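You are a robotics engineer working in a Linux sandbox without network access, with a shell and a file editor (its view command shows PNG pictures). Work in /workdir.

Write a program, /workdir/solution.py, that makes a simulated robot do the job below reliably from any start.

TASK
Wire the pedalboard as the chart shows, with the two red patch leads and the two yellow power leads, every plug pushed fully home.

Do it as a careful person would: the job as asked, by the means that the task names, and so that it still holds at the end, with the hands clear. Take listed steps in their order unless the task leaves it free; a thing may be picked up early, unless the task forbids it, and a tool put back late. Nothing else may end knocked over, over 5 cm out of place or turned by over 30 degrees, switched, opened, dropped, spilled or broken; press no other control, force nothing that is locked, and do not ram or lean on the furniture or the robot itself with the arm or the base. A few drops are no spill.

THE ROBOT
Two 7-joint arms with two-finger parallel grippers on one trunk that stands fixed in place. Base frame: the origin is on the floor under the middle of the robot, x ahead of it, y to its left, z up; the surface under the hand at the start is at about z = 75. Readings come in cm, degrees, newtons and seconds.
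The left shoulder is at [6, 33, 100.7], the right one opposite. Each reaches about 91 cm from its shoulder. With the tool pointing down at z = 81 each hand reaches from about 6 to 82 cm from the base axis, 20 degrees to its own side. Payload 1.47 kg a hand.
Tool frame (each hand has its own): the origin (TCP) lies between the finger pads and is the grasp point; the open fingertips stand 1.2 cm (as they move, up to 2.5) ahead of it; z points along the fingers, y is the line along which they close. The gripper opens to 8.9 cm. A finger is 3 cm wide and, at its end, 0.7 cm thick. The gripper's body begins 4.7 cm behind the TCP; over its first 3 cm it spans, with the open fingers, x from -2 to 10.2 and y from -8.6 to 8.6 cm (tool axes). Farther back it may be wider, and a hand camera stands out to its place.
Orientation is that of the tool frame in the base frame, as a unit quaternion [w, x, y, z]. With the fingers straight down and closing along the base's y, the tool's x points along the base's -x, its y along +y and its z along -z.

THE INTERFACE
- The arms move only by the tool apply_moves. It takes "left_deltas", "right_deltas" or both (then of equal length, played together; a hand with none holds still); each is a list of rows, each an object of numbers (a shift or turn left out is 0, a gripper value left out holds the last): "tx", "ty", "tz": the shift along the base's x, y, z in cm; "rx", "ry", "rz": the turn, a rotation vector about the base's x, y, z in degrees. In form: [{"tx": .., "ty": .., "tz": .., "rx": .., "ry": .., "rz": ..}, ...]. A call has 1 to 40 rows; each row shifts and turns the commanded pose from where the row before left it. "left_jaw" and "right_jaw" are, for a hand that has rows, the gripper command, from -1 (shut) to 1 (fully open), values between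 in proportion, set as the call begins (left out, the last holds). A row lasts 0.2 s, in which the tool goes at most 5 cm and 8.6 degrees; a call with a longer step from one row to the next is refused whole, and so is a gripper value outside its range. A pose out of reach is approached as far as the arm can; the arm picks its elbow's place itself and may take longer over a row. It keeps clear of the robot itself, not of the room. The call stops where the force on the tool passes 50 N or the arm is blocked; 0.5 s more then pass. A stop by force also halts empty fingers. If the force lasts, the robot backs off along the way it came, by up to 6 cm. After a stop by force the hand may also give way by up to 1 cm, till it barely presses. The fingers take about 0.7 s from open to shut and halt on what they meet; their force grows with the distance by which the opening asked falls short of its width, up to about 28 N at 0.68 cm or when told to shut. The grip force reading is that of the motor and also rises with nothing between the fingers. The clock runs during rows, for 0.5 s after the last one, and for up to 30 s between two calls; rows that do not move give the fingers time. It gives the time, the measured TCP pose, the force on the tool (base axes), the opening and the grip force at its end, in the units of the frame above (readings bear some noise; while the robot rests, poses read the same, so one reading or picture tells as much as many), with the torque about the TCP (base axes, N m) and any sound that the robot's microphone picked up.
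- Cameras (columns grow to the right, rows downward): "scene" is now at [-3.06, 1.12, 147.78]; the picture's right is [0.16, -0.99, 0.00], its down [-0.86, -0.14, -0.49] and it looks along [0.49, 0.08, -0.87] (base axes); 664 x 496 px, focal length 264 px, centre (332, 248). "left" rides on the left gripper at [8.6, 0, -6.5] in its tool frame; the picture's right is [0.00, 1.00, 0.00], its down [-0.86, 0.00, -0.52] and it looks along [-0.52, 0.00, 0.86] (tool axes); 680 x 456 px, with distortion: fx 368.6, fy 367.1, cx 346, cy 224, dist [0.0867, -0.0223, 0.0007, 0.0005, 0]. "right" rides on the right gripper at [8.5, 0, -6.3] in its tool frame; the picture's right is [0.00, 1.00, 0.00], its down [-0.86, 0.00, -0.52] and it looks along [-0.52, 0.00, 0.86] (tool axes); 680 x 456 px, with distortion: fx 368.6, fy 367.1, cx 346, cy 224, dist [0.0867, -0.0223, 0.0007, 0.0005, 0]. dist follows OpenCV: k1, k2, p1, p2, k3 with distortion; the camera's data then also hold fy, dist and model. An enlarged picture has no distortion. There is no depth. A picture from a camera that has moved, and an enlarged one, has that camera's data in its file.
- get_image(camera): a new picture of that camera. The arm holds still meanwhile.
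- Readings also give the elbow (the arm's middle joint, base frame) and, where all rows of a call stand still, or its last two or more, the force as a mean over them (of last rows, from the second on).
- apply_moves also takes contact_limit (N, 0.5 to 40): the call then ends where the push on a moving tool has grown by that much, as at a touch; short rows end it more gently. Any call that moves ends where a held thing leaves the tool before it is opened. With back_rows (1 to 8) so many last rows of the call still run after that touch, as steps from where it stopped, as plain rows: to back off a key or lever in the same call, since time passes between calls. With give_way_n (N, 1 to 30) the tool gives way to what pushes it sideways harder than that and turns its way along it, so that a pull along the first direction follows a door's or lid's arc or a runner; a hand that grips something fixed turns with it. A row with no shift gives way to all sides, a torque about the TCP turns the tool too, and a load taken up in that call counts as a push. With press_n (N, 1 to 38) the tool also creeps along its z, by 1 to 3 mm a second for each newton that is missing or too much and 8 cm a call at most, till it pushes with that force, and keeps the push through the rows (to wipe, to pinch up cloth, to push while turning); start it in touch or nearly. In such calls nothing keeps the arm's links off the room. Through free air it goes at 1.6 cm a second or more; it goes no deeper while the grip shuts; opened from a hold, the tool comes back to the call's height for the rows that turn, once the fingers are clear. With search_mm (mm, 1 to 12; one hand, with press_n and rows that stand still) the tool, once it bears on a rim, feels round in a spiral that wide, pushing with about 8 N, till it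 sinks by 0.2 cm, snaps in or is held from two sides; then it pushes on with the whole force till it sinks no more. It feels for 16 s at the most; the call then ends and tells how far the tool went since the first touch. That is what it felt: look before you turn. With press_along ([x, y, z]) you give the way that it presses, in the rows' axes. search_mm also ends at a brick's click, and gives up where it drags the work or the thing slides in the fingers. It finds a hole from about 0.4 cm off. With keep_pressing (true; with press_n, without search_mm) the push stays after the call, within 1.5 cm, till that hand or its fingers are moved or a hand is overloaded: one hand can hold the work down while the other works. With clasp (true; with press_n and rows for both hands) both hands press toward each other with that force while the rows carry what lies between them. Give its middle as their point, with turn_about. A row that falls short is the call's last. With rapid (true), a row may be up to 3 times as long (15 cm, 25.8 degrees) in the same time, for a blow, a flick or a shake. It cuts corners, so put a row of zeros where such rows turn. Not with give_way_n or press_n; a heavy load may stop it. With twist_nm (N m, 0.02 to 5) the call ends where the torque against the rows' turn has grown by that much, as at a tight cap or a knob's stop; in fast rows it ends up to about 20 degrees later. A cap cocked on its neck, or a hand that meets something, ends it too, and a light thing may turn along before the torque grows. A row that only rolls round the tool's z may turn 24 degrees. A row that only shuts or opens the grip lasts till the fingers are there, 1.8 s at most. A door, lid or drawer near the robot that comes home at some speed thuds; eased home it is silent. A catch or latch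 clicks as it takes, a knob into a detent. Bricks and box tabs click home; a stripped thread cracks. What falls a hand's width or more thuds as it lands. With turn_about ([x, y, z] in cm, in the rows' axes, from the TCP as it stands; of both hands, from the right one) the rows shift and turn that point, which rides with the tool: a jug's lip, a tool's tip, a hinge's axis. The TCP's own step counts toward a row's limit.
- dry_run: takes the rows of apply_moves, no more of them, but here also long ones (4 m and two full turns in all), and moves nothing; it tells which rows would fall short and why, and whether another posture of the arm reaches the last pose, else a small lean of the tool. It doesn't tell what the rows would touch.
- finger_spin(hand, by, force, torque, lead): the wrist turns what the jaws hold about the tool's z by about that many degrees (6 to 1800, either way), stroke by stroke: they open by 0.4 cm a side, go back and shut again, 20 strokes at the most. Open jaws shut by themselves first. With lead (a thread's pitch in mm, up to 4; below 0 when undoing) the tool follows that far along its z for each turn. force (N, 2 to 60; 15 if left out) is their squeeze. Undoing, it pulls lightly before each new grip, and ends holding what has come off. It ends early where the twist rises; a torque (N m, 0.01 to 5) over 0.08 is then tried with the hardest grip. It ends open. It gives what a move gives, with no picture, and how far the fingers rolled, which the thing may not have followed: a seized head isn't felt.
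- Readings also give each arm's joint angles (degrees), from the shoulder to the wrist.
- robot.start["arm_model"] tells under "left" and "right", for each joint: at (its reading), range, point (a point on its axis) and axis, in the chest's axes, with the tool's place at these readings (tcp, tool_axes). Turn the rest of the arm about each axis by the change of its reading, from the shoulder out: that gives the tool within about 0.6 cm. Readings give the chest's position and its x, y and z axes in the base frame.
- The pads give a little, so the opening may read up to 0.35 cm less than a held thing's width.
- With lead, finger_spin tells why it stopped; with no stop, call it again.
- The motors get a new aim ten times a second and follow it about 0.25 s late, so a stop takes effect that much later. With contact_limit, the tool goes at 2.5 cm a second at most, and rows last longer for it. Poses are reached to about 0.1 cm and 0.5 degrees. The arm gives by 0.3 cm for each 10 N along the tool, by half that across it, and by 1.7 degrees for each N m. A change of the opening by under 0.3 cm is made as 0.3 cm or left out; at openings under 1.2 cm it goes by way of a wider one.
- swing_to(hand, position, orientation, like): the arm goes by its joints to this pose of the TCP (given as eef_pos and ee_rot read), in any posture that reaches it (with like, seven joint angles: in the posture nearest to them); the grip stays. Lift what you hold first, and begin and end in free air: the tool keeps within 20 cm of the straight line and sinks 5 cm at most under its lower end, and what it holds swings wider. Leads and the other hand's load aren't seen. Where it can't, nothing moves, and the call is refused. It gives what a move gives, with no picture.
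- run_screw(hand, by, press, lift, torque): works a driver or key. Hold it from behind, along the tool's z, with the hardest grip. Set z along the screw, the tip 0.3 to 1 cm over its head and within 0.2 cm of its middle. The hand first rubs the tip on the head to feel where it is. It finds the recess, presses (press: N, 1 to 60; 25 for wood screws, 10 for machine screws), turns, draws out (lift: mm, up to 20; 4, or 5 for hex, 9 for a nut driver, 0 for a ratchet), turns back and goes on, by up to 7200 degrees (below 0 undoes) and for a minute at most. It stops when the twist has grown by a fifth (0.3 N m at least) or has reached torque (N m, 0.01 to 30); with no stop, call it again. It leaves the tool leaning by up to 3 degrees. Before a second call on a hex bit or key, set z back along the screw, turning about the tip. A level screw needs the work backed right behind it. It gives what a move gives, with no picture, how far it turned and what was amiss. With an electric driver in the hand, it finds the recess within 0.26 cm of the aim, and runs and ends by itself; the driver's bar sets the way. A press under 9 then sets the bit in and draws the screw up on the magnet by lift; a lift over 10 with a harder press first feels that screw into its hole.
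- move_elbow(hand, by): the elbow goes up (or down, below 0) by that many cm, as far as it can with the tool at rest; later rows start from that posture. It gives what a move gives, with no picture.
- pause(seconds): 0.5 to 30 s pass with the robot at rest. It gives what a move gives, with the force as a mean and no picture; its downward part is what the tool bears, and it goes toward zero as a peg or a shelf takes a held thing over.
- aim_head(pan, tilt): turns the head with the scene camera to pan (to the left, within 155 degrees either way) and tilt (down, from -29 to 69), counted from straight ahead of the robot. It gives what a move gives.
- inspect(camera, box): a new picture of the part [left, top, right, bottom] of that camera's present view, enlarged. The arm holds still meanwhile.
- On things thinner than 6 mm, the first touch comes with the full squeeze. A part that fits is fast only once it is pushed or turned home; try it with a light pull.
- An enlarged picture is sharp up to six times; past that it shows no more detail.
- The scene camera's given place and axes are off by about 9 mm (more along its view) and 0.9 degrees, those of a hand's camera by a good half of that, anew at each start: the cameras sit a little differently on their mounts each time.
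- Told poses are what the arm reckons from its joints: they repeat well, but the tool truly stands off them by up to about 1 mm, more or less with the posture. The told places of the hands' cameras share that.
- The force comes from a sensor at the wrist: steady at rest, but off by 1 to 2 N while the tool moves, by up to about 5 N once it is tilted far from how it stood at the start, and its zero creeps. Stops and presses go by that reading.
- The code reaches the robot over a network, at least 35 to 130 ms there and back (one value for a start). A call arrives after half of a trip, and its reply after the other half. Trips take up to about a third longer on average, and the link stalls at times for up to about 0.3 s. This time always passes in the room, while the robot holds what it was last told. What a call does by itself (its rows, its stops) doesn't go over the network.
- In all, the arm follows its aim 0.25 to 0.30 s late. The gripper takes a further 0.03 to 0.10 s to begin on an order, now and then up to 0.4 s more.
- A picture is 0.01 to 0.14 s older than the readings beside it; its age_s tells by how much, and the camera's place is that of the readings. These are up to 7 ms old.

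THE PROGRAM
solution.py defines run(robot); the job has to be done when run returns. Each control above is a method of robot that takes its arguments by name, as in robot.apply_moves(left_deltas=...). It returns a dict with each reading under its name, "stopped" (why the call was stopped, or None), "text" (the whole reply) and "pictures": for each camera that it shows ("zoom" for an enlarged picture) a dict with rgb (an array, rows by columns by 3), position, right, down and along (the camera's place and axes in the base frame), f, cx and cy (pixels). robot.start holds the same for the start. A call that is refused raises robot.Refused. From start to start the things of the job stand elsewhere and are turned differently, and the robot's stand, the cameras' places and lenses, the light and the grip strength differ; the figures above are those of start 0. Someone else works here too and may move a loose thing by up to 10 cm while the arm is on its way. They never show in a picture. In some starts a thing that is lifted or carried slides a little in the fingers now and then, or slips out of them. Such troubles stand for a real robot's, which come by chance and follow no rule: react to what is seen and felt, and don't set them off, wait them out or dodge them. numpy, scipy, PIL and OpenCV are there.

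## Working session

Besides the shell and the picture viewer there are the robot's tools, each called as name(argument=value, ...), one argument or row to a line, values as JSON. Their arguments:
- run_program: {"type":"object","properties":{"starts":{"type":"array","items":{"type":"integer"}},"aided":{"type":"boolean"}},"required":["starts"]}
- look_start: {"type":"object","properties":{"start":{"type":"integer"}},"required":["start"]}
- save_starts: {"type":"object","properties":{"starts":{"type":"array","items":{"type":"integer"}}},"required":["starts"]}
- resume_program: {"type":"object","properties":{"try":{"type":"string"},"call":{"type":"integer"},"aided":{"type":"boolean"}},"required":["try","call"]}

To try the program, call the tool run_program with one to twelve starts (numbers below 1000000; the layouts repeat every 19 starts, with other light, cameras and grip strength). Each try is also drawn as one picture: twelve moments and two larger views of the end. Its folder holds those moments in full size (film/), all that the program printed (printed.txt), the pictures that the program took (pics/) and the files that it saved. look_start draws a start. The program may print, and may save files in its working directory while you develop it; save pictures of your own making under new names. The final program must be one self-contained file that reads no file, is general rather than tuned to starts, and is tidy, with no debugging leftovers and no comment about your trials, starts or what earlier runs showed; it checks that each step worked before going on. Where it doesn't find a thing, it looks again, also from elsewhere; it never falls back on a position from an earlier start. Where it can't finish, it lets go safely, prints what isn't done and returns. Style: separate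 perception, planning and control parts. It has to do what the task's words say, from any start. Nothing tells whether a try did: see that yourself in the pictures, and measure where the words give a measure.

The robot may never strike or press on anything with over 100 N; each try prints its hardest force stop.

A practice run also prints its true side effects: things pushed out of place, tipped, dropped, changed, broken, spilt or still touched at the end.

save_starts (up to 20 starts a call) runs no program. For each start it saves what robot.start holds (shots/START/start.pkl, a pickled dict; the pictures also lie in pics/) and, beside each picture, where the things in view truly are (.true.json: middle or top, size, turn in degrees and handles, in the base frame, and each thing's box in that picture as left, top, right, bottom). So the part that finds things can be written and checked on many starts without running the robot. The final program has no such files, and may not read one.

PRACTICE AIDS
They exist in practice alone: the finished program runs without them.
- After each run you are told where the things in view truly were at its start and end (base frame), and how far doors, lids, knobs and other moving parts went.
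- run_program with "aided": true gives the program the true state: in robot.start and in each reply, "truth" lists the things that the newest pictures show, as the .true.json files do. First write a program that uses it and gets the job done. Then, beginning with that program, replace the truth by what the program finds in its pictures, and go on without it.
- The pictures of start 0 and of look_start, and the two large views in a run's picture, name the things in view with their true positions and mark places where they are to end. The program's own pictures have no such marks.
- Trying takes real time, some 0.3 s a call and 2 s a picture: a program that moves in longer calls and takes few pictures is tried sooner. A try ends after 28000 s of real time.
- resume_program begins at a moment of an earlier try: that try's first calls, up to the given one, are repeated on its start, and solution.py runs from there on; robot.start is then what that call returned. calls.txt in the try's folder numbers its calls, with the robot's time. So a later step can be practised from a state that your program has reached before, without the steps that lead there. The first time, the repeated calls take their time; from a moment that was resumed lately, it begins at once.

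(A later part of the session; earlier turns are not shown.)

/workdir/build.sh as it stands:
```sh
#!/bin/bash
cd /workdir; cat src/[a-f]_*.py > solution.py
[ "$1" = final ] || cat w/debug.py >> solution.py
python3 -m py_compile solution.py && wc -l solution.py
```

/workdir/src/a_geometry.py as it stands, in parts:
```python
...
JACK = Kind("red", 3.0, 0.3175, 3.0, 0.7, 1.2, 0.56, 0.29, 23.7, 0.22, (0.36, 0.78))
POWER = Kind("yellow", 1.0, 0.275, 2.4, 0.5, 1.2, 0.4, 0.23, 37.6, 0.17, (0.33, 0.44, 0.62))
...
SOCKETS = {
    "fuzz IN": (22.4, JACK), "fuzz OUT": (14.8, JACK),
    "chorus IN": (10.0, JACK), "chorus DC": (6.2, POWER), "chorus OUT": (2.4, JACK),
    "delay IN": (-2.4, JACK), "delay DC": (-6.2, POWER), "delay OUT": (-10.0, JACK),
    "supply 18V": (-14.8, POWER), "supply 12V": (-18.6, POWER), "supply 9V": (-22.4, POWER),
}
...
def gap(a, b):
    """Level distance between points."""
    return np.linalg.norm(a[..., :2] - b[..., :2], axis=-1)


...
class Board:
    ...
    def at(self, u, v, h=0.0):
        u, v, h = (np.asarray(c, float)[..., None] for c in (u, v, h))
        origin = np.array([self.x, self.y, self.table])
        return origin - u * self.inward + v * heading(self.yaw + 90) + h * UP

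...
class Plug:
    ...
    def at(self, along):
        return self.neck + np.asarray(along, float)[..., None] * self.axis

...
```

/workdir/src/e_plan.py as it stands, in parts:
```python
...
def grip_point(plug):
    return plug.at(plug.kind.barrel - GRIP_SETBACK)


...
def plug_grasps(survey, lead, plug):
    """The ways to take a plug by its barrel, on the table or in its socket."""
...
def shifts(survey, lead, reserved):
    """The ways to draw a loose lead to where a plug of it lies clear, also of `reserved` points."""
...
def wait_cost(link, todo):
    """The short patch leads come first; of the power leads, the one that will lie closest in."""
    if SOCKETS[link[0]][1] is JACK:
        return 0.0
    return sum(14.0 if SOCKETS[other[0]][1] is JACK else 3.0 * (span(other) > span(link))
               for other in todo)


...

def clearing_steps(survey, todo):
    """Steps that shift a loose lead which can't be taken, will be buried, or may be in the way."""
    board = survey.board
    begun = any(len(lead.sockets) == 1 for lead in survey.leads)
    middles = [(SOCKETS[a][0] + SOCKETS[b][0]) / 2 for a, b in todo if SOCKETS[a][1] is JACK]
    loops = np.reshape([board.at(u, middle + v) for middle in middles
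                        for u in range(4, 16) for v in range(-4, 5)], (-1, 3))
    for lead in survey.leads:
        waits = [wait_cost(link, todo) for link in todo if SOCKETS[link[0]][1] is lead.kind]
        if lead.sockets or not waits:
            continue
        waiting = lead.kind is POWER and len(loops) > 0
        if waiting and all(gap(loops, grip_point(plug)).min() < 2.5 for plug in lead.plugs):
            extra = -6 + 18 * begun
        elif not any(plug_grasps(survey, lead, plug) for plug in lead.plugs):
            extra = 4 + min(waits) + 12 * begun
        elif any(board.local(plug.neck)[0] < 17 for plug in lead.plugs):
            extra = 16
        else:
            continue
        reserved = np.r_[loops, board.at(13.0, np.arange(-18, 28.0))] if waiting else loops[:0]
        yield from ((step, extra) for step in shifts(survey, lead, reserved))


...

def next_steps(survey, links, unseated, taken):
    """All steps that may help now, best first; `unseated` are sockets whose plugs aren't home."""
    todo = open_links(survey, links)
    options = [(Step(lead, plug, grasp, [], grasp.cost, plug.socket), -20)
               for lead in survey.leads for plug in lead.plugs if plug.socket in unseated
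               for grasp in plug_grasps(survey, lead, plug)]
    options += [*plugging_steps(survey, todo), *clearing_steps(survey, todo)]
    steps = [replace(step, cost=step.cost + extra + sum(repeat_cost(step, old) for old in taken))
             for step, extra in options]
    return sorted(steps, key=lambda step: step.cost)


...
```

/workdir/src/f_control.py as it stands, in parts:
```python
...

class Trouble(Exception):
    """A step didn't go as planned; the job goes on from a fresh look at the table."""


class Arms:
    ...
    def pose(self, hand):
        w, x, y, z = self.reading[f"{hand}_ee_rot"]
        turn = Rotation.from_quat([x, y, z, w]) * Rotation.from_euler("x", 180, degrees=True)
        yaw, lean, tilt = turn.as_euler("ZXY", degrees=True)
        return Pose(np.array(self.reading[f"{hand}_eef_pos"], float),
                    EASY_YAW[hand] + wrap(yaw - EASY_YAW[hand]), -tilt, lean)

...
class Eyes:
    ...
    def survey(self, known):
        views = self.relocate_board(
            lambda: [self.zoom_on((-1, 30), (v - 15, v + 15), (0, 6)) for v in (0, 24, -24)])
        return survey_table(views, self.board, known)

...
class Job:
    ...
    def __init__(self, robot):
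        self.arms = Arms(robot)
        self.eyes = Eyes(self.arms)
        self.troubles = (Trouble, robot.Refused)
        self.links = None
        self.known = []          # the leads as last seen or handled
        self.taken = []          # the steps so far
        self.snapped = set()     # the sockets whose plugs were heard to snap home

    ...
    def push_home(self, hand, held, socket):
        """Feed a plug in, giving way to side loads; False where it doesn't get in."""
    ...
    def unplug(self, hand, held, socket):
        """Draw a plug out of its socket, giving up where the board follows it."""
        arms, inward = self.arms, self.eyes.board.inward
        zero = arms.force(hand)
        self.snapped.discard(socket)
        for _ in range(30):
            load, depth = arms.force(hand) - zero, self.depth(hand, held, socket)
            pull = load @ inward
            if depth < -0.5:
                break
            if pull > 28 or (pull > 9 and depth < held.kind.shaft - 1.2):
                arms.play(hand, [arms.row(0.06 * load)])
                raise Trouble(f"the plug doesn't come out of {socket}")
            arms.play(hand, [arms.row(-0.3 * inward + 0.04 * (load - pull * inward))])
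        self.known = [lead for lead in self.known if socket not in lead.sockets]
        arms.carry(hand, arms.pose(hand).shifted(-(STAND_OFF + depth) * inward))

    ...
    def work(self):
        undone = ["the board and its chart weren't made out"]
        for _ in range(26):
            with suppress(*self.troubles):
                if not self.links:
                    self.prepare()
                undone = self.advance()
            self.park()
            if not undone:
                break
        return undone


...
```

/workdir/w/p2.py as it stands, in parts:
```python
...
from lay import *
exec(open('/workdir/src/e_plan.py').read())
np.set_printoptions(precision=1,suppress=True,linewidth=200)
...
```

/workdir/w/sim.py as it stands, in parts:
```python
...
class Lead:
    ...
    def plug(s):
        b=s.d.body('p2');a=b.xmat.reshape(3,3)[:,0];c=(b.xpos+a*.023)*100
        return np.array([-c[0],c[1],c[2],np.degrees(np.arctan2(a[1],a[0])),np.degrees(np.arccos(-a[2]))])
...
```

```bash
cd /workdir && grep -h "  push" runs/01[5-7]*/log.txt | awk '{print $2,$3,$7}' | sort | uniq -c | sort -k4 -n | awk '{printf "%s/%s/%s(x%s) ",$2,$3,$4,$1}'; echo; for d in runs/01[5-7]*; do echo -n "$d: "; grep -o "board [-0-9. ]*" $d/log.txt | sed -n '1p;$p' | tr '\n' ' '; echo; done; grep -h "  push" runs/017*/log.txt | cut -c1-220 | head -12
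```

```text
False/n/end(u,v,h)(x1) True/n/end(u,v,h)(x47) True/True/7.1(x2) True/True/8.9(x1) True/True/9.0(x1) True/True/9.1(x4) True/True/9.3(x2) True/True/9.4(x3) True/True/9.5(x3) True/True/9.6(x2) True/True/9.7(x1) True/True/9.8(x3) True/True/9.9(x4) True/True/10.0(x2) True/True/10.1(x2) True/True/10.3(x3) True/True/10.5(x1) True/True/10.7(x1) True/True/10.8(x4) True/True/11.1(x1) True/True/11.2(x1) True/True/11.4(x1) True/True/11.5(x2) True/True/11.6(x1) True/True/11.7(x1) True/True/12.1(x4) True/True/12.2(x2) True/True/12.3(x3) True/True/12.5(x2) True/True/12.6(x1) True/True/14.5(x3) True/True/14.8(x1) True/True/14.9(x1) True/True/15.2(x1) True/True/15.3(x3) True/True/15.5(x1) True/True/15.6(x2) True/True/15.9(x2) True/True/16.1(x2) True/True/16.2(x1) True/True/16.4(x1) True/True/16.8(x2) True/True/16.9(x1) True/True/17.0(x3) True/True/17.4(x1) True/True/17.5(x2) True/True/17.6(x1) True/True/17.8(x1) True/True/17.9(x1) True/True/18.1(x1) True/False/19.3(x1) True/True/20.6(x1) 
runs/015_start57: board 45.91 -8.35 3.74  board 45.98 -8.36 3.84  
runs/015_start58: board 57.66 -7.63 -1.17  board 57.66 -7.63 -1.17  
runs/015_start59: board 47.55 -2.84 1.18  board 47.70 -2.87 1.35  
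runs/015_start60: board  board  
runs/015_start61: board 50.52 -1.18 -3.77  board 50.52 -1.18 -3.77  
runs/015_start62: board 46.77 -8.29 -0.78  board 46.77 -8.29 -0.78  
runs/015_start63: board 46.16 -0.95 0.40  board 46.16 -0.95 0.40  
runs/015_start64: board 46.02 9.79 -4.68  board 46.10 9.78 -4.62  
runs/015_start65: board 47.29 9.48 1.43  board 45.26 10.21 -2.58  
runs/015_start66: board 59.12 -2.57 -0.76  board 59.12 -2.57 -0.76  
runs/015_start67: board  board  
runs/015_start68: board 51.52 -10.44 6.05  board 51.60 -10.42 6.01  
runs/016_start76: board 45.96 -8.43 3.60  board 46.02 -8.43 3.67  
runs/016_start77: board 57.69 -7.63 -1.29  board 57.74 -7.63 -1.33  
runs/016_start78: board 47.58 -2.70 1.34  board 47.84 -2.75 1.75  
runs/016_start79: board 52.27 13.72 0.71  board 52.38 13.72 0.76  
runs/017_start84: board 47.25 9.50 1.48  board 47.25 9.50 1.48  
runs/017_start85: board 59.13 -2.54 -0.80  board 59.19 -2.51 -0.92  
runs/017_start93: board 51.41 -2.31 -2.96  board 51.41 -2.31 -2.96  
runs/017_start94: board 51.83 3.84 1.94  board 51.83 3.84 1.94  
  push True True n 18 peak 17.0 end(u,v,h) [-3.02 -0.01 -0.  ] | 1.08:2/1 1.25:5/3 1.58:3/1 1.80:4/0 1.93:8/4 1.95:10/1 2.08:15/3 2.11:15/2 2.11:17/2 2.63:9/4 2.98:9/1 3.02:3/3
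  push True True n 18 peak 17.6 end(u,v,h) [-3.02 -0.03 -0.06] | 1.06:2/1 1.25:6/2 1.66:1/3 1.82:6/2 1.91:10/4 2.01:13/3 2.02:15/2 2.07:17/2 2.09:18/1 2.52:11/5 2.98:10/1 3.02:1/7
  push True True n 18 peak 17.0 end(u,v,h) [-3.05 -0.02 -0.05] | 1.17:5/1 1.60:3/2 1.82:5/2 1.95:11/5 2.02:14/3 2.05:15/2 2.06:17/3 2.43:11/2 2.70:12/2 3.06:12/1 3.05:3/6
  push True True n 18 peak 15.9 end(u,v,h) [-3.07 -0.03  0.13] | 1.09:2/2 1.39:2/1 1.61:3/1 1.85:6/3 1.90:9/3 2.00:12/3 2.04:14/3 2.07:15/1 2.10:16/1 2.63:9/2 3.04:9/0 3.07:1/5
  push True True n 18 peak 17.5 end(u,v,h) [-3.05 -0.04 -0.01] | 1.10:3/1 1.21:5/2 1.63:3/1 1.80:5/1 1.93:11/4 1.97:13/2 2.01:16/4 2.03:17/1 2.46:10/3 2.83:9/2 3.06:13/1 3.05:0/7
  push True True n 18 peak 18.1 end(u,v,h) [-3.14 -0.03 -0.03] | 0.87:1/2 1.15:4/1 1.41:3/1 1.66:3/0 1.84:7/3 1.97:11/3 2.03:15/3 2.03:17/2 2.04:18/1 2.44:12/3 2.84:10/1 3.13:13/2 3.14:-2/7
  push True True n 18 peak 16.9 end(u,v,h) [-3.07 -0.   -0.08] | 1.22:5/2 1.59:3/1 1.85:5/0 1.93:9/2 2.04:13/3 2.07:15/2 2.09:17/2 2.41:11/3 2.82:9/2 3.07:12/1 3.07:2/5
  push True True n 18 peak 15.6 end(u,v,h) [-3.09 -0.01 -0.01] | 1.09:3/1 1.29:6/2 1.64:3/0 1.87:6/1 1.95:9/2 2.05:14/5 2.06:14/1 2.06:16/2 2.37:10/1 2.74:10/1 3.08:11/1 3.09:1/6
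  push True True n 18 peak 14.5 end(u,v,h) [-3.12  0.09 -0.05] | 0.56:1/2 1.13:3/1 1.25:6/1 1.63:3/0 1.89:5/2 1.95:9/2 2.04:12/2 2.10:14/3 2.11:15/2 2.56:9/1 2.84:9/1 3.11:10/1 3.12:2/4
  push True True n 18 peak 16.8 end(u,v,h) [-2.95  0.09 -0.07] | 1.11:3/2 1.18:4/1 1.52:3/0 1.83:4/1 1.93:8/3 2.01:13/5 2.04:13/2 2.04:15/1 2.09:17/2 2.55:9/4 2.95:9/1 2.95:1/6
  push True True n 18 peak 14.8 end(u,v,h) [-3.05  0.05 -0.05] | 1.13:3/1 1.21:6/2 1.61:3/0 1.80:5/1 1.90:9/3 1.99:13/3 2.00:13/1 2.00:15/2 2.48:9/1 2.84:9/0 3.05:11/1 3.05:2/5
  push True True n 17 peak 15.2 end(u,v,h) [-3.11  0.1  -0.03] | 0.61:0/2 1.30:5/2 1.67:3/1 1.88:5/1 1.95:9/2 2.03:12/3 2.12:15/3 2.50:9/2 2.83:9/2 3.12:10/1 3.11:2/5
```

```bash
cd /workdir && grep -n -B6 -A8 "push True False" runs/01[5-7]*/log.txt | grep -v -e carry -e park | cut -c1-330; grep -h "  push" runs/016_start78/log.txt | cut -c1-260 | head -5;  grep -o "board [-0-9. ]*" runs/016_start78/log.txt | uniq; grep -o "board [-0-9. ]*" runs/015_start65/log.txt | uniq
```

```text
runs/016_start78/log.txt-127-  pull 1.17:-5/3 0.99:-5/1 0.25:2/4 -0.04:0/0 -0.36:0/1 -0.64:0/1 -2.95:0/1
runs/016_start78/log.txt-131-  held 10 s 0.53 dtip [-0.25  0.32] pitch 6.7 off [-7.  2.] w 0.97 truth-prior [0.08 0.06 0.05] tilt 97 yaw 1
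runs/016_start78/log.txt:133:  push True False n 14 peak 19.3 end(u,v,h) [-1.02 -0.1   0.04] | 0.13:3/1 0.27:6/3 0.39:6/0 0.42:7/1 0.49:10/3 0.77:9/2 0.78:15/4 0.78:18/2 0.78:19/2 1.01:16/3 1.02:7/6
runs/016_start78/log.txt-136-SURVEY 13 call 453 t 956.7 board 47.84 -2.75 1.75 ['r:fuzz OUT-chorus IN', 'r:chorus OUT-delay IN', 'y:(18.1,-8.1,82)-(22.6,-5.0,68)', 'y:delay DC'] {'fuzz OUT': -0.06, 'chorus IN': -0.06, 'chorus OUT': -0.06, 'delay IN': 0.02, 'delay DC': 0.06}
runs/016_start78/log.txt-137-STEP y delay DC -> supply 12V @(15.0,6.0)  right 1->1 c27.8
runs/016_start78/log.txt-138-  pull 0.93:-6/0 0.27:1/0 0.05:-1/2 -0.30:-0/2 -0.54:-0/2 -3.00:-0/2
  push True True n 18 peak 16.8 end(u,v,h) [-3.03 -0.06 -0.06] | 1.05:3/2 1.15:5/2 1.62:3/1 1.74:5/1 1.88:10/3 1.92:12/3 1.92:14/1 1.94:17/2 2.36:10/2 2.76:9/2 3.02:12/1 3.03:2/5
  push True True n 18 peak 16.1 end(u,v,h) [-3.05 -0.05 -0.05] | 1.08:2/1 1.41:2/1 1.65:3/1 1.78:6/2 1.90:11/4 1.95:14/2 1.99:16/2 1.99:16/0 2.39:11/3 2.84:9/2 3.05:12/1 3.05:2/5
  push True True n 18 peak 16.1 end(u,v,h) [-3.06 -0.05 -0.05] | 1.13:3/1 1.25:6/2 1.61:3/1 1.83:5/1 1.92:9/3 1.99:13/2 2.03:14/1 2.06:16/1 2.48:10/2 2.87:8/1 3.05:12/2 3.06:2/5
  push True True n 18 peak 17.9 end(u,v,h) [-3.02 -0.05  0.03] | 1.06:3/1 1.18:6/1 1.57:3/1 1.78:5/1 1.86:9/3 1.91:11/2 2.02:16/4 2.03:16/0 2.03:18/1 2.57:11/4 3.01:10/1 3.02:4/4
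  push True True n 9 peak 10.1 end(u,v,h) [-1.03 -0.03 -0.06] | 0.21:2/1 0.34:6/1 0.47:7/1 0.58:10/2 1.01:7/1 1.03:1/4
board 47.58 -2.70 1.34 
board 47.84 -2.75 1.75 
board 47.29 9.48 1.43 
board 45.26 10.21 -2.58 
```

```bash
cd /workdir && python3 - <<'EOF'
p='src/e_plan.py';s=open(p).read()
a=s.index('def clearing_steps(');b=s.index('def next_steps(')
s=s[:a]+'''def blocked_plugs(survey, lead):
    """The plugs on the table that can't be taken only because this other lead lies in the way."""
    without = replace(survey, leads=[other for other in survey.leads if other is not lead])
    return [plug for other in without.leads for plug in other.plugs
            if not any(plug_grasps(survey, other, end) for end in other.plugs if not end.socket)
            and not plug.socket and plug_grasps(without, other, plug)]


def clearing_steps(survey, todo):
    """Steps that shift a loose lead which can't be taken, will be buried, or is in the way."""
    board = survey.board
    begun = any(len(lead.sockets) == 1 for lead in survey.leads)
    middles = [(SOCKETS[a][0] + SOCKETS[b][0]) / 2 for a, b in todo if SOCKETS[a][1] is JACK]
    loops = np.reshape([board.at(u, middle + v) for middle in middles
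                        for u in range(4, 16) for v in range(-4, 5)], (-1, 3))
    for lead in survey.leads:
        waits = [wait_cost(link, todo) for link in todo if SOCKETS[link[0]][1] is lead.kind]
        if lead.sockets or not waits:
            continue
        waiting, blocked = lead.kind is POWER and len(loops) > 0, blocked_plugs(survey, lead)
        if waiting and all(gap(loops, grip_point(plug)).min() < 2.5 for plug in lead.plugs):
            extra = -6 + 18 * begun
        elif not any(plug_grasps(survey, lead, plug) for plug in lead.plugs):
            extra = 4 + min(waits) + 14 * begun
        elif blocked:
            extra = 10
        else:
            extra = 18 + 18 * begun
        reserved = np.reshape([grip_point(plug) for plug in blocked], (-1, 3))
        if waiting:
            reserved = np.r_[reserved, loops, board.at(13.0, np.arange(-18, 28.0))]
        yield from ((step, extra) for step in shifts(survey, lead, reserved))


def repeat_cost(step, old):
    """What a step costs on top for being like one that has been taken and has led back here."""
    new_grasp, old_grasp = step.grasp, old.grasp
    same_place = gap(new_grasp.pose.position, old_grasp.pose.position) < 1.5
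    same_hold = new_grasp.hand == old_grasp.hand and abs(new_grasp.pose.yaw - old_grasp.pose.yaw) < 30
    if step.spot is not None and step.plug.socket:
        same_spot = old.spot is not None and step.socket == old.socket and gap(step.spot, old.spot) < 5
        return 3 * same_spot + same_place * same_hold
    return 2 * same_place * (1 + same_hold) + 2 * (not step.socket and not old.socket)


'''+s[b:]
open(p,'w').write(s)

p='src/f_control.py';s=open(p).read()
s=s.replace('''        self.snapped = set()     # the sockets whose plugs were heard to snap home''','''        self.snapped = set()     # the sockets whose plugs snapped home or had a second push''')
s=s.replace('''            self.snapped.discard(socket)
            self.push_home(hand, held, socket)
            return
''','''            self.snapped.discard(socket)
            self.push_home(hand, held, socket)
            self.snapped.add(socket)
            return
''')
open(p,'w').write(s)
EOF
./build.sh && python3 w/p2.py 2>&1 | cut -c1-200; for d in 016_start76 016_start77 016_start78 016_start79 017_start84 017_start85 017_start93 017_start94; do n=$(grep "^SURVEY" runs/$d/log.txt | grep "fuzz OUT-chorus IN" | grep "chorus OUT-delay IN" | head -1 | awk '{printf "%02d",$2}'); python3 w/p2.py runs/$d/sv$n.pkl | cut -c1-230; done
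```

```text
1746 solution.py
0 1.4 2.3 r(11,-5,74)>chorus OUT @(12,-17) r78 c1.0 | r(11,-5,74)>delay IN @(12,-21) r78 c1.3 | r(10,14,-92)>fuzz OUT @(12,34) l-89 c3.9
1 1.4 1.9 y(10,-2,-96)>(20,2) r82 c-2.0 | ycable(15,8)>(25,16) l-50 c0.6 | ycable(16,9)>(25,17) l-50 c0.7
2 1.4 1.1 r(11,7,-104)>chorus IN @(12,29) l-103 c0.3 | r(10,-14,106)>chorus OUT @(12,-17) r108 c1.1 | r(11,7,-104)>fuzz OUT @(12,34) l-103 c1.5
3 1.5 2.2 y(11,3,73)>(20,-6) l-106 c-0.0 | r(9,15,-103)>chorus IN @(12,29) l-102 c0.3 | ycable(13,-4)>(23,-13) l-118 c0.8
4 1.5 1.9 y(11,4,89)>(20,-3) l-94 c-1.0 | r(12,15,-83)>chorus IN @(12,29) l-87 c0.4 | r(12,15,-83)>fuzz OUT @(12,34) l-87 c1.3
5 1.4 2.1 r(13,14,-83)>chorus IN @(12,29) l-84 c0.4 | r(7,15,-83)>fuzz OUT @(12,-4) r-84 c0.5 | r(13,14,-83)>fuzz OUT @(12,34) l-84 c1.3
6 1.5 2.0 r(9,-19,108)>chorus OUT @(12,-17) r109 c1.4 | r(10,7,-96)>fuzz OUT @(12,34) l-96 c1.5 | r(9,-19,108)>delay IN @(12,-21) r109 c2.1
7 1.4 2.2 r(10,-12,104)>delay IN @(12,-21) r100 c1.6 | r(12,13,-99)^>chorus IN @(12,29) l-104 c2.7 | r(12,13,-99)^>fuzz OUT @(12,34) l-104 c3.4
8 1.5 2.1 r(9,17,-98)>chorus IN @(12,29) l-97 c2.6 | r(11,-20,91)>chorus OUT @(12,-17) r92 c3.2 | r(11,-20,91)>delay IN @(12,-21) r92 c3.4
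9 1.6 2.0 r(9,15,-98)>chorus IN @(12,29) l-99 c0.6 | r(9,15,-98)>fuzz OUT @(12,34) l-99 c1.2 | r(9,-3,95)>delay IN @(12,-21) r95 c5.7
10 1.4 2.0 y(14,4,-119)>(21,4) l-116 c-3.6 | y(9,2,-118)>(21,4) l-115 c-2.1 | ycable(13,7)>(24,15) l-109 c1.9
11 1.4 2.2 r(12,-4,76)>chorus OUT @(12,-17) r82 c0.5 | r(12,-4,76)>delay IN @(12,-21) r82 c1.3 | r(11,13,-100)>fuzz OUT @(12,34) l-94 c2.8
12 1.6 1.6 y(14,4,87)>(20,5) l-91 c-2.8 | y(8,3,88)>(20,5) l-90 c-1.3 | ycable(15,-2)>(20,-13) l-97 c0.5
13 1.6 2.3 y(14,3,106)>(22,3) r108 c-3.5 | y(8,4,105)>(21,6) r107 c-2.1 | ycable(17,-7)>(23,-14) r56 c-0.1
14 1.5 1.6 r(8,17,-107)^>fuzz OUT @(12,34) l-107 c4.5 | r(8,17,-107)^>chorus IN @(12,29) l-107 c5.6 | r(9,-9,89)>chorus OUT @(12,-17) r90 c6.8
15 1.5 2.3 rdelay OUT>chorus OUT @(12,21) l3 c23.5 | rdelay OUT>fuzz OUT @(12,34) l3 c24.8 | r(10,11,-76)>chorus IN @(12,29) l-74 c25.2
16 1.4 2.2 y(17,-4,87)>(22,-3) l-94 c-4.3 | y(11,-5,87)>(22,4) r86 c-2.1 | ycable(18,-10)>(21,-14) r71 c-1.4
17 1.4 2.5 r(11,16,-87)>chorus IN @(12,29) l-90 c0.4 | r(11,-6,90)>chorus OUT @(12,-17) r88 c0.6 | r(11,16,-87)>fuzz OUT @(12,34) l-90 c1.2
18 1.4 2.1 r(9,15,-108)>fuzz OUT @(12,34) l-106 c1.0 | r(9,15,-108)>chorus IN @(12,29) l-106 c2.1 | r(9,-5,117)>chorus OUT @(12,-17) r120 c2.2
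016_start76/sv05.pkl 1.4 2.2 y(15,23,-102)>chorus DC @(16,-30) r-99 c2.7 | y(15,23,-102)>chorus DC @(19,-30) r-99 c3.1 | y(15,23,-102)>chorus DC @(23,-30) r-99 c3.7
016_start77/sv07.pkl 1.4 1.9 y(22,-6,89)>chorus DC @(23,-30) r88 c3.8 | y(22,-6,89)>chorus DC @(20,-30) r88 c3.8 | y(22,-6,89)>chorus DC @(16,-30) r88 c3.8
016_start78/sv05.pkl 1.4 0.8 ycable(17,-12)>(12,-22) r97 c10.4 | ycable(17,-13)>(12,-23) r94 c10.6 | ycable(17,-14)>(12,-24) r85 c10.9
016_start79/sv06.pkl 1.4 1.8 y(21,2,-78)>supply 9V @(23,14) l-78 c2.4 | y(21,2,-78)>supply 9V @(23,8) l-78 c3.6 | y(21,2,-78)>supply 9V @(23,2) l-78 c4.8
017_start84/sv05.pkl 1.4 1.6 ycable(16,-20)>(16,-24) l-82 c7.6 | ycable(16,-19)>(16,-23) l-82 c7.6 | ycable(21,-17)>(21,-21) l-92 c7.6
017_start85/sv05.pkl 1.6 2.0 y(16,-14,112)>chorus DC @(19,-30) r112 c6.7 | y(16,-14,112)>chorus DC @(16,-30) r112 c6.7 | y(16,-14,112)>delay DC @(19,-30) r112 c6.8
017_start93/sv05.pkl 1.4 2.3 y(18,9,-85)>chorus DC @(16,-30) r-89 c2.5 | y(18,9,-85)>chorus DC @(16,-24) r-89 c4.0 | y(24,-3,100)>chorus DC @(16,-30) r97 c4.1
017_start94/sv05.pkl 1.4 2.3 y(22,-14,96)>chorus DC @(23,-30) r99 c5.7 | y(22,-14,96)>chorus DC @(20,-30) r99 c5.8 | y(22,-14,96)>chorus DC @(16,-30) r99 c5.8
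```

```bash
cd /workdir && python3 - <<'EOF'
p='src/f_control.py';s=open(p).read()
s=s.replace('for _ in range(26):','for _ in range(MOST_STEPS):')
s=s.replace('''class Trouble(Exception):''','''MOST_STEPS = 26           # the job takes eight where nothing is in the way


class Trouble(Exception):''')
open(p,'w').write(s)
EOF
echo 'MOST_STEPS = 17' >> w/debug.py; ./build.sh
```

```text
1750 solution.py
```

run_program(
  starts=[95,96,97,98,99,100,101,102,103,104,105,106],
  aided=true,
)

```text
start 95: the program ran to its end; ended at 797 s after 360 calls; force stops 0; side effects: none; picture: runs/018_start95/film.png
truly, at the start (base frame, cm): red patch lead middle [37.6, 11.5, 75.4]; jack plug middle [41.1, 2.5, 75.7], turned -177.0 degrees; jack plug middle [35.1, 2.1, 75.7], turned -177.0 degrees; red patch lead middle [36.2, -21.4, 75.4]; jack plug middle [35.4, -11.8, 75.7], turned -13.0 degrees; jack plug middle [41.3, -13.1, 75.7], turned -13.0 degrees; yellow power lead middle [26.6, 23.4, 75.2]; power plug middle [31.1, 12.5, 75.5], turned -172.0 degrees; power plug middle [25.2, 11.7, 75.5], turned -172.0 degrees; yellow power lead middle [27.3, -14.0, 75.2]; power plug middle [23.8, -2.7, 75.5], turned 3.0 degrees; power plug middle [29.8, -2.4, 75.5], turned 3.0 degrees; pedalboard middle [52.0, -8.0, 79.7], turned -86.0 degrees; purple key switch middle [40.7, -47.8, 76.5], turned -180.0 degrees; orange key switch middle [49.1, -47.8, 76.5], turned -90.0 degrees; switch rack middle [44.9, -50.0, 75.5], turned -90.0 degrees
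truly, at the end (base frame, cm): red patch lead middle [36.8, 1.9, 79.0]; jack plug middle [44.7, 1.6, 80.4], turned -87.0 degrees; jack plug middle [44.4, 6.4, 80.4], turned -86.0 degrees; red patch lead middle [36.2, -8.9, 79.6]; jack plug middle [45.2, -6.0, 80.4], turned -86.0 degrees; jack plug middle [45.5, -10.8, 80.4], turned -86.0 degrees; yellow power lead middle [37.2, -16.9, 77.7]; power plug middle [44.2, -2.3, 80.4], turned -86.0 degrees; power plug middle [46.0, -30.8, 80.4], turned -87.0 degrees; yellow power lead middle [34.6, -21.1, 77.6]; power plug middle [45.0, -14.6, 80.4], turned -86.0 degrees; power plug middle [45.7, -27.0, 80.3], turned -86.0 degrees; purple key switch middle [40.7, -47.8, 76.5], turned -180.0 degrees; blue key switch middle [44.9, -52.2, 76.5], turned 0.0 degrees; switch rack middle [44.9, -50.0, 75.5], turned -90.0 degrees; orange key switch middle [49.1, -47.8, 76.5], turned -90.0 degrees

start 96: the program ran to its end; ended at 986 s after 461 calls; force stops 0; side effects: none; picture: runs/018_start96/film.png
truly, at the start (base frame, cm): red patch lead middle [52.5, 12.6, 75.4]; jack plug middle [53.3, 2.9, 75.7], turned 167.0 degrees; jack plug middle [47.5, 4.3, 75.7], turned 167.0 degrees; red patch lead middle [52.2, -27.6, 75.4]; jack plug middle [45.9, -20.2, 75.7], turned 22.0 degrees; jack plug middle [51.4, -18.0, 75.7], turned 23.0 degrees; yellow power lead middle [46.5, 0.1, 75.2]; power plug middle [53.1, -10.4, 75.5], turned 176.0 degrees; power plug middle [47.1, -10.0, 75.5], turned 176.0 degrees; yellow power lead middle [37.1, -23.8, 75.2]; power plug middle [35.2, -12.1, 75.5], turned -6.0 degrees; power plug middle [41.2, -12.7, 75.5], turned -6.0 degrees; pedalboard middle [63.8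, -7.7, 79.7], turned -91.0 degrees; purple key switch middle [50.7, -52.8, 76.5], turned -180.0 degrees
truly, at the end (base frame, cm): red patch lead middle [48.2, 4.9, 79.6]; jack plug middle [57.4, 7.2, 80.4], turned -92.0 degrees; jack plug middle [57.3, 2.4, 80.4], turned -91.0 degrees; red patch lead middle [48.0, -7.3, 79.3]; jack plug middle [57.2, -5.2, 80.4], turned -91.0 degrees; jack plug middle [57.1, -10.0, 80.4], turned -91.0 degrees; yellow power lead middle [46.0, -22.3, 77.6]; power plug middle [56.3, -13.8, 80.4], turned -91.0 degrees; power plug middle [55.9, -26.2, 80.4], turned -91.0 degrees; yellow power lead middle [47.8, -15.5, 79.0]; power plug middle [56.5, -1.4, 80.4], turned -91.0 degrees; power plug middle [55.9, -29.9, 80.4], turned -92.0 degrees; purple key switch middle [50.7, -52.8, 76.5], turned -180.0 degrees; blue key switch middle [54.9, -57.2, 76.5], turned 0.0 degrees; switch rack middle [54.9, -55.0, 75.5], turned -90.0 degrees; orange key switch middle [59.1, -52.8, 76.5], turned -90.0 degrees

start 97: the program ran to its end; ended at 474 s after 270 calls; force stops 0; side effects: pedal power b on the floor; pedal power a on the floor; pedal power b on the floor; picture: runs/018_start97/film.png
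truly, at the start (base frame, cm): red patch lead middle [41.2, 9.7, 75.4]; jack plug middle [42.3, 0.1, 75.7], turned 169.0 degrees; jack plug middle [36.4, 1.3, 75.7], turned 169.0 degrees; red patch lead middle [42.3, -23.0, 75.4]; jack plug middle [36.8, -15.0, 75.7], turned 16.0 degrees; jack plug middle [42.6, -13.4, 75.7], turned 16.0 degrees; yellow power lead middle [27.5, 1.1, 75.2]; power plug middle [28.6, -10.3, 75.5], turned 177.0 degrees; power plug middle [22.6, -10.0, 75.5], turned 177.0 degrees; yellow power lead middle [26.9, -12.3, 75.3]; power plug middle [23.4, -0.8, 75.5], turned -2.0 degrees; power plug middle [29.4, -1.0, 75.5], turned -2.0 degrees; pedalboard middle [53.7, -2.6, 79.7], turned -89.0 degrees; purple key switch middle [40.7, -47.8, 76.5], turned -180.0 degrees; orange key switch middle [49.1, -47.8, 76.5], turned -90.0 degrees; switch rack middle [44.9, -50.0, 75.5], turned -90.0 degrees
truly, at the end (base frame, cm): red patch lead middle [37.6, 9.3, 79.7]; jack plug middle [46.7, 12.0, 80.4], turned -89.0 degrees; jack plug middle [46.8, 7.2, 80.4], turned -89.0 degrees; red patch lead middle [37.8, -2.9, 79.7]; jack plug middle [47.0, -0.4, 80.4], turned -89.0 degrees; jack plug middle [47.1, -5.2, 80.4], turned -89.0 degrees; yellow power lead middle [11.2, 15.4, 4.5]; power plug middle [15.4, 2.4, 5.1], turned 17.0 degrees; yellow power lead middle [17.2, -14.8, 5.0]; power plug middle [19.8, -23.1, 0.8], turned -162.0 degrees; power plug middle [26.1, -19.7, 0.8], turned -95.0 degrees; purple key switch middle [40.7, -47.8, 76.5], turned -180.0 degrees; blue key switch middle [44.9, -52.2, 76.5], turned 0.0 degrees; switch rack middle [44.9, -50.0, 75.5], turned -90.0 degrees; orange key switch middle [49.1, -47.8, 76.5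], turned -90.0 degrees; keypad case middle [45.9, -66.0, 76.7], turned -90.0 degrees
Not done: no lead joins chorus DC and supply 9V
Not done: no lead joins delay DC and supply 12V

start 98: the program ran to its end; ended at 169 s after 234 calls; force stops 0; side effects: none; picture: runs/018_start98/film.png
truly, at the start (base frame, cm): red patch lead middle [47.0, 34.4, 75.4]; jack plug middle [48.3, 24.8, 75.7], turned 169.0 degrees; jack plug middle [42.4, 25.9, 75.7], turned 169.0 degrees; red patch lead middle [41.4, -11.2, 75.4]; jack plug middle [41.2, -1.5, 75.7], turned -17.0 degrees; jack plug middle [46.9, -3.3, 75.7], turned -17.0 degrees; yellow power lead middle [31.6, 26.7, 75.2]; power plug middle [37.6, 16.5, 75.5], turned -165.0 degrees; power plug middle [31.8, 14.9, 75.5], turned -165.0 degrees; yellow power lead middle [40.4, 5.6, 75.2]; power plug middle [41.9, 17.1, 75.5], turned -17.0 degrees; power plug middle [47.6, 15.3, 75.5], turned -17.0 degrees; pedalboard middle [58.4, 13.8, 79.7], turned -89.0 degrees; purple key switch middle [45.7, -32.8, 76.5], turned -180.0 degrees; orange key switch middle [54.1, -32.8, 76.5], turned -90.0 degrees
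truly, at the end (base frame, cm): red patch lead middle [47.0, 34.4, 75.4]; jack plug middle [48.3, 24.8, 75.7], turned 169.0 degrees; jack plug middle [42.4, 25.9, 75.7], turned 169.0 degrees; red patch lead middle [41.4, -11.2, 75.4]; jack plug middle [41.2, -1.5, 75.7], turned -17.0 degrees; jack plug middle [46.9, -3.3, 75.7], turned -17.0 degrees; yellow power lead middle [31.6, 26.7, 75.2]; power plug middle [37.6, 16.5, 75.5], turned -165.0 degrees; power plug middle [31.8, 14.9, 75.5], turned -165.0 degrees; yellow power lead middle [40.4, 5.6, 75.2]; power plug middle [41.9, 17.1, 75.5], turned -17.0 degrees; power plug middle [47.6, 15.3, 75.5], turned -17.0 degrees; keypad case middle [50.9, -51.0, 76.7], turned -90.0 degrees; purple key switch middle [45.7, -32.8, 76.5], turned -180.0 degrees; blue key switch middle [49.9, -37.2, 76.5], turned 0.0 degrees; switch rack middle [49.9, -35.0, 75.5], turned -90.0 degrees
Not done: the board and its chart weren't made out

start 99: the program ran to its end; ended at 956 s after 438 calls; force stops 0; side effects: none; picture: runs/018_start99/film.png
truly, at the start (base frame, cm): red patch lead middle [41.7, 21.5, 75.4]; jack plug middle [45.3, 12.5, 75.7], turned -176.0 degrees; jack plug middle [39.3, 12.1, 75.7], turned -176.0 degrees; red patch lead middle [42.8, -19.0, 75.4]; jack plug middle [39.2, -10.0, 75.7], turned 3.0 degrees; jack plug middle [45.3, -9.7, 75.7], turned 3.0 degrees; yellow power lead middle [31.4, 16.6, 75.2]; power plug middle [35.7, 5.5, 75.5], turned -173.0 degrees; power plug middle [29.7, 4.9, 75.5], turned -173.0 degrees; yellow power lead middle [41.8, -7.2, 75.2]; power plug middle [39.8, 4.4, 75.5], turned -5.0 degrees; power plug middle [45.8, 3.9, 75.5], turned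 -5.0 degrees; pedalboard middle [56.6, -1.5, 79.7], turned -94.0 degrees
truly, at the end (base frame, cm): red patch lead middle [41.6, 11.8, 79.6]; jack plug middle [50.9, 13.7, 80.4], turned -94.0 degrees; jack plug middle [50.6, 8.9, 80.4], turned -94.0 degrees; red patch lead middle [40.7, -0.4, 79.6]; jack plug middle [49.9, 1.3, 80.4], turned -94.0 degrees; jack plug middle [49.8, -3.5, 80.4], turned -93.0 degrees; yellow power lead middle [40.8, -8.5, 77.7]; power plug middle [49.6, 5.1, 80.4], turned -93.0 degrees; power plug middle [47.7, -23.4, 80.4], turned -95.0 degrees; yellow power lead middle [38.1, -11.1, 78.7]; power plug middle [48.8, -7.3, 80.4], turned -94.0 degrees; power plug middle [48.0, -19.6, 80.4], turned 87.0 degrees; purple key switch middle [45.7, -42.8, 76.5], turned -180.0 degrees; blue key switch middle [49.9, -47.2, 76.5], turned 0.0 degrees; switch rack middle [49.9, -45.0, 75.5], turned -90.0 degrees; orange key switch middle [54.1, -42.8, 76.5], turned -90.0 degrees

start 100: the program ran to its end; ended at 1388 s after 591 calls; force stops 0; side effects: none; picture: runs/018_start100/film.png
truly, at the start (base frame, cm): red patch lead middle [36.3, 13.3, 75.4]; jack plug middle [40.6, 4.7, 75.7], turned -172.0 degrees; jack plug middle [34.7, 3.8, 75.7], turned -172.0 degrees; red patch lead middle [35.9, -26.3, 75.5]; jack plug middle [36.8, -16.7, 75.7], turned -23.0 degrees; jack plug middle [42.2, -19.0, 75.7], turned -23.0 degrees; yellow power lead middle [25.6, 13.4, 75.2]; power plug middle [29.4, 2.2, 75.5], turned -176.0 degrees; power plug middle [23.4, 1.8, 75.5], turned -176.0 degrees; yellow power lead middle [32.0, -22.4, 75.2]; power plug middle [24.8, -13.1, 75.5], turned 22.0 degrees; power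 plug middle [30.2, -10.6, 75.5], turned 23.0 degrees; pedalboard middle [52.9, -8.4, 79.7], turned -91.0 degrees; purple key switch middle [40.7, -52.8, 76.5], turned -180.0 degrees; orange key switch middle [49.1, -52.8, 76.5], turned -90.0 degrees; wiring chart middle [74.6, -9.4, 88.3], turned -79.0 degrees
truly, at the end (base frame, cm): red patch lead middle [37.1, 4.1, 79.6]; jack plug middle [46.3, 6.5, 80.4], turned -91.0 degrees; jack plug middle [46.3, 1.7, 80.4], turned -91.0 degrees; red patch lead middle [38.3, -6.7, 78.9]; jack plug middle [46.2, -10.7, 80.4], turned -91.0 degrees; jack plug middle [46.1, -5.9, 80.4], turned -90.0 degrees; yellow power lead middle [38.2, -15.5, 78.5]; power plug middle [45.6, -2.1, 80.4], turned -90.0 degrees; power plug middle [45.2, -30.7, 80.4], turned 88.0 degrees; yellow power lead middle [33.5, -17.7, 76.2]; power plug middle [45.4, -14.5, 80.4], turned -90.0 degrees; power plug middle [42.3, -19.5, 75.5], turned -57.0 degrees; purple key switch middle [40.7, -52.8, 76.5], turned -180.0 degrees; blue key switch middle [44.9, -57.2, 76.5], turned 0.0 degrees; switch rack middle [44.9, -55.0, 75.5], turned -90.0 degrees; orange key switch middle [49.1, -52.8, 76.5], turned -90.0 degrees
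Not done: no lead joins delay DC and supply 12V

start 101: the program ran to its end; ended at 814 s after 372 calls; force stops 0; side effects: none; picture: runs/018_start101/film.png
truly, at the start (base frame, cm): red patch lead middle [39.9, 12.7, 75.4]; jack plug middle [42.2, 3.3, 75.7], turned 176.0 degrees; jack plug middle [36.2, 3.8, 75.7], turned 176.0 degrees; red patch lead middle [41.6, -25.8, 75.4]; jack plug middle [36.1, -17.8, 75.7], turned 17.0 degrees; jack plug middle [41.8, -16.1, 75.7], turned 17.0 degrees; yellow power lead middle [33.1, 16.0, 75.2]; power plug middle [29.1, 4.8, 75.5], turned 146.0 degrees; power plug middle [24.2, 8.2, 75.5], turned 146.0 degrees; yellow power lead middle [23.1, -12.8, 75.2]; power plug middle [23.1, -0.9, 75.5], turned -15.0 degrees; power plug middle [28.9, -2.5, 75.5], turned -15.0 degrees; pedalboard middle [52.3, -1.0, 79.7], turned -90.0 degrees
truly, at the end (base frame, cm): red patch lead middle [37.5, 9.8, 79.0]; jack plug middle [45.5, 9.0, 80.4], turned -90.0 degrees; jack plug middle [45.5, 13.7, 80.4], turned -89.0 degrees; red patch lead middle [36.4, -1.0, 80.1]; jack plug middle [45.6, 1.4, 80.4], turned -90.0 degrees; jack plug middle [45.6, -3.4, 80.4], turned -89.0 degrees; yellow power lead middle [35.6, -13.7, 77.8]; power plug middle [45.0, -19.6, 80.4], turned 90.0 degrees; power plug middle [44.9, -7.2, 80.4], turned 90.0 degrees; yellow power lead middle [37.1, -9.0, 77.7]; power plug middle [44.8, 5.1, 80.4], turned -89.0 degrees; power plug middle [45.0, -23.4, 80.4], turned -90.0 degrees; purple key switch middle [40.7, -47.8, 76.5], turned -180.0 degrees; blue key switch middle [44.9, -52.2, 76.5], turned 0.0 degrees; switch rack middle [44.9, -50.0, 75.5], turned -90.0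 degrees; orange key switch middle [49.1, -47.8, 76.5], turned -90.0 degrees

start 102: the program ran to its end; ended at 572 s after 311 calls; force stops 0; side effects: pedal power b on the floor; picture: runs/018_start102/film.png
truly, at the start (base frame, cm): red patch lead middle [39.1, 29.5, 75.4]; jack plug middle [40.0, 19.9, 75.7], turned 167.0 degrees; jack plug middle [34.2, 21.2, 75.7], turned 167.0 degrees; red patch lead middle [38.7, -7.2, 75.4]; jack plug middle [34.5, 1.5, 75.7], turned 8.0 degrees; jack plug middle [40.5, 2.3, 75.7], turned 8.0 degrees; yellow power lead middle [29.5, 25.1, 75.2]; power plug middle [30.1, 13.3, 75.5], turned 168.0 degrees; power plug middle [24.2, 14.6, 75.5], turned 168.0 degrees; yellow power lead middle [22.8, -8.8, 75.2]; power plug middle [24.0, 2.9, 75.5], turned -20.0 degrees; power plug middle [29.6, 0.8, 75.5], turned -20.0 degrees; pedalboard middle [52.1, 9.4, 79.7], turned -95.0 degrees; purple key switch middle [40.7, -37.8, 76.5], turned -180.0 degrees; wiring chart middle [73.9, 3.5, 88.3], turned -86.0 degrees; orange key switch middle [49.1, -37.8, 76.5], turned -90.0 degrees
truly, at the end (base frame, cm): red patch lead middle [38.6, 24.4, 79.3]; jack plug middle [46.2, 19.9, 80.4], turned -96.0 degrees; jack plug middle [46.7, 24.7, 80.4], turned -94.0 degrees; red patch lead middle [37.7, 12.1, 79.0]; jack plug middle [45.3, 7.6, 80.4], turned -95.0 degrees; jack plug middle [45.6, 12.3, 80.4], turned -94.0 degrees; yellow power lead middle [36.0, 2.6, 78.4]; power plug middle [45.3, 16.2, 80.4], turned -94.0 degrees; power plug middle [42.9, -12.3, 80.4], turned -95.0 degrees; yellow power lead middle [22.4, 1.8, 7.4]; power plug middle [18.3, -9.8, 5.1], turned 154.0 degrees; power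 plug middle [18.8, -2.6, 2.7], turned -125.0 degrees; purple key switch middle [40.7, -37.8, 76.5], turned -180.0 degrees; blue key switch middle [44.9, -42.2, 76.5], turned 0.0 degrees; keypad case middle [45.9, -56.0, 76.7], turned -90.0 degrees; switch rack middle [44.9, -40.0, 75.5], turned -90.0 degrees
Not done: no lead joins delay DC and supply 12V

start 103: the program ran to its end; ended at 673 s after 346 calls; force stops 0; side effects: none; picture: runs/018_start103/film.png
truly, at the start (base frame, cm): red patch lead middle [41.2, 32.5, 75.4]; jack plug middle [43.3, 23.0, 75.7], turned 174.0 degrees; jack plug middle [37.3, 23.6, 75.7], turned 174.0 degrees; red patch lead middle [39.7, -17.2, 75.4]; jack plug middle [36.6, -8.1, 75.7], turned 1.0 degrees; jack plug middle [42.6, -8.0, 75.7], turned 1.0 degrees; yellow power lead middle [32.8, 30.4, 75.2]; power plug middle [31.1, 18.7, 75.5], turned 157.0 degrees; power plug middle [25.6, 21.0, 75.5], turned 157.0 degrees; yellow power lead middle [29.3, -8.2, 75.2]; power plug middle [26.8, 3.4, 75.5], turned -2.0 degrees; power plug middle [32.8, 3.2, 75.5], turned -2.0 degrees; pedalboard middle [53.4, 9.6, 79.7], turned -89.0 degrees; wiring chart middle [75.7, 9.8, 88.3], turned -86.0 degrees
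truly, at the end (base frame, cm): red patch lead middle [37.3, 21.5, 79.6]; jack plug middle [46.3, 24.3, 80.4], turned -89.0 degrees; jack plug middle [46.5, 19.5, 80.4], turned -88.0 degrees; red patch lead middle [38.7, 10.5, 78.9]; jack plug middle [46.7, 7.1, 80.4], turned -89.0 degrees; jack plug middle [46.7, 11.9, 80.4], turned -88.0 degrees; yellow power lead middle [40.6, 1.7, 79.9]; power plug middle [45.9, 15.6, 80.4], turned -88.0 degrees; power plug middle [46.6, -12.9, 80.4], turned -90.0 degrees; yellow power lead middle [24.9, 7.5, 3.2]; power plug middle [13.6, 13.2, 5.1], turned -87.0 degrees; power plug middle [16.1, -3.3, 5.0], turned -54.0 degrees; purple key switch middle [40.7, -37.8, 76.5], turned -180.0 degrees; blue key switch middle [44.9, -42.2, 76.5], turned 0.0 degrees; keypad case middle [45.9, -56.0, 76.7], turned -90.0 degrees; switch rack middle [44.9, -40.0, 75.5], turned -90.0 degrees
Not done: no lead joins delay DC and supply 12V

start 104: the program ran to its end; ended at 878 s after 397 calls; force stops 0; side effects: none; picture: runs/018_start104/film.png
truly, at the start (base frame, cm): red patch lead middle [53.9, 19.2, 75.4]; jack plug middle [55.8, 9.8, 75.7], turned 173.0 degrees; jack plug middle [49.8, 10.5, 75.7], turned 173.0 degrees; red patch lead middle [53.4, -11.6, 75.4]; jack plug middle [49.7, -2.7, 75.7], turned 4.0 degrees; jack plug middle [55.7, -2.3, 75.7], turned 4.0 degrees; yellow power lead middle [37.1, 24.1, 75.2]; power plug middle [45.0, 15.3, 75.5], turned -153.0 degrees; power plug middle [39.7, 12.5, 75.5], turned -153.0 degrees; yellow power lead middle [48.9, -24.7, 75.2]; power plug middle [42.4, -14.8, 75.5], turned 18.0 degrees; power plug middle [48.1, -12.9, 75.5], turned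 18.0 degrees; pedalboard middle [65.3, -2.6, 79.7], turned -91.0 degrees
truly, at the end (base frame, cm): red patch lead middle [49.6, 9.9, 79.6]; jack plug middle [58.8, 12.3, 80.4], turned -91.0 degrees; jack plug middle [58.7, 7.5, 80.4], turned -91.0 degrees; red patch lead middle [50.6, -1.0, 79.1]; jack plug middle [58.5, -4.9, 80.4], turned -92.0 degrees; jack plug middle [58.6, -0.2, 80.4], turned -90.0 degrees; yellow power lead middle [46.9, -14.6, 77.9]; power plug middle [57.5, -21.1, 80.4], turned 90.0 degrees; power plug middle [57.7, -8.7, 80.4], turned 90.0 degrees; yellow power lead middle [49.8, -10.3, 77.7]; power plug middle [57.5, -24.9, 80.4], turned -92.0 degrees; purple key switch middle [55.7, -42.8, 76.5], turned -180.0 degrees; blue key switch middle [59.9, -47.2, 76.5], turned 0.0 degrees; switch rack middle [59.9, -45.0, 75.5], turned -90.0 degrees

start 105: the program ran to its end; ended at 1052 s after 533 calls; force stops 1, the hardest at 50 N; side effects: none; picture: runs/018_start105/film.png
truly, at the start (base frame, cm): red patch lead middle [46.5, 34.8, 75.4]; jack plug middle [50.0, 25.8, 75.7], turned -177.0 degrees; jack plug middle [44.0, 25.4, 75.7], turned -177.0 degrees; red patch lead middle [48.3, -5.8, 75.4]; jack plug middle [44.5, 3.2, 75.7], turned 5.0 degrees; jack plug middle [50.5, 3.7, 75.7], turned 5.0 degrees; yellow power lead middle [49.0, 24.8, 75.2]; power plug middle [47.4, 13.1, 75.5], turned 157.0 degrees; power plug middle [41.8, 15.4, 75.5], turned 157.0 degrees; yellow power lead middle [38.6, -4.8, 75.2]; power plug middle [35.3, 6.5, 75.5], turned 1.0 degrees; power plug middle [41.3, 6.7, 75.5], turned 1.0 degrees; pedalboard middle [62.7, 13.5, 79.7], turned -86.0 degrees; purple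 key switch middle [50.7, -32.8, 76.5], turned -180.0 degrees
truly, at the end (base frame, cm): red patch lead middle [49.7, 22.5, 78.3]; jack plug middle [55.7, 27.7, 80.4], turned -85.0 degrees; jack plug middle [56.2, 22.9, 80.4], turned -86.0 degrees; red patch lead middle [48.8, 11.8, 79.4]; jack plug middle [57.1, 10.6, 80.4], turned -86.0 degrees; jack plug middle [56.7, 15.3, 80.4], turned -85.0 degrees; yellow power lead middle [46.5, 23.2, 75.2]; power plug middle [38.1, 14.7, 75.5], turned 123.0 degrees; power plug middle [34.8, 20.7, 75.5], turned 117.0 degrees; yellow power lead middle [44.2, 10.8, 77.5]; power plug middle [39.2, 27.1, 75.5], turned -166.0 degrees; power plug middle [56.7, 6.7, 80.4], turned -86.0 degrees; keypad case middle [55.9, -51.0, 76.7], turned -90.0 degrees; switch rack middle [54.9, -35.0, 75.5], turned -90.0 degrees
Not done: no lead joins chorus DC and supply 9V
Not done: no lead joins delay DC and supply 12V

start 106: the program ran to its end; ended at 963 s after 430 calls; force stops 0; side effects: none; picture: runs/018_start106/film.png
truly, at the start (base frame, cm): red patch lead middle [42.5, 7.8, 75.4]; jack plug middle [45.2, -1.5, 75.7], turned 178.0 degrees; jack plug middle [39.2, -1.2, 75.7], turned 178.0 degrees; red patch lead middle [41.3, -23.0, 75.4]; jack plug middle [40.0, -13.4, 75.7], turned -11.0 degrees; jack plug middle [45.9, -14.6, 75.7], turned -11.0 degrees; yellow power lead middle [37.4, 18.9, 75.2]; power plug middle [36.6, 7.1, 75.5], turned 161.0 degrees; power plug middle [30.9, 9.0, 75.5], turned 161.0 degrees; yellow power lead middle [26.7, -20.2, 75.1]; power plug middle [29.5, -8.7, 75.5], turned -29.0 degrees; power plug middle [34.8, -11.6, 75.5], turned -29.0 degrees; pedalboard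 middle [57.7, -9.7, 79.7], turned -84.0 degrees; purple key switch middle [45.7, -52.8, 76.5], turned -180.0 degrees
truly, at the end (base frame, cm): red patch lead middle [42.0, -0.5, 79.0]; jack plug middle [50.0, -0.4, 80.4], turned -85.0 degrees; jack plug middle [49.5, 4.3, 80.4], turned -83.0 degrees; red patch lead middle [41.9, -11.2, 79.6]; jack plug middle [50.8, -8.0, 80.4], turned -84.0 degrees; jack plug middle [51.3, -12.8, 80.4], turned -84.0 degrees; yellow power lead middle [43.3, -19.3, 77.8]; power plug middle [49.7, -4.4, 80.4], turned -82.0 degrees; power plug middle [52.7, -32.7, 80.4], turned -85.0 degrees; yellow power lead middle [41.1, -23.5, 77.3]; power plug middle [51.0, -16.6, 80.4], turned -84.0 degrees; power plug middle [52.3, -29.0, 80.4], turned -84.0 degrees; purple key switch middle [45.7, -52.8, 76.5], turned -180.0 degrees; blue key switch middle [49.9, -57.2, 76.5], turned 0.0 degrees; switch rack middle [49.9, -55.0, 75.5], turned -90.0 degrees; orange key switch middle [54.1, -52.8, 76.5], turned -90.0 degrees
```

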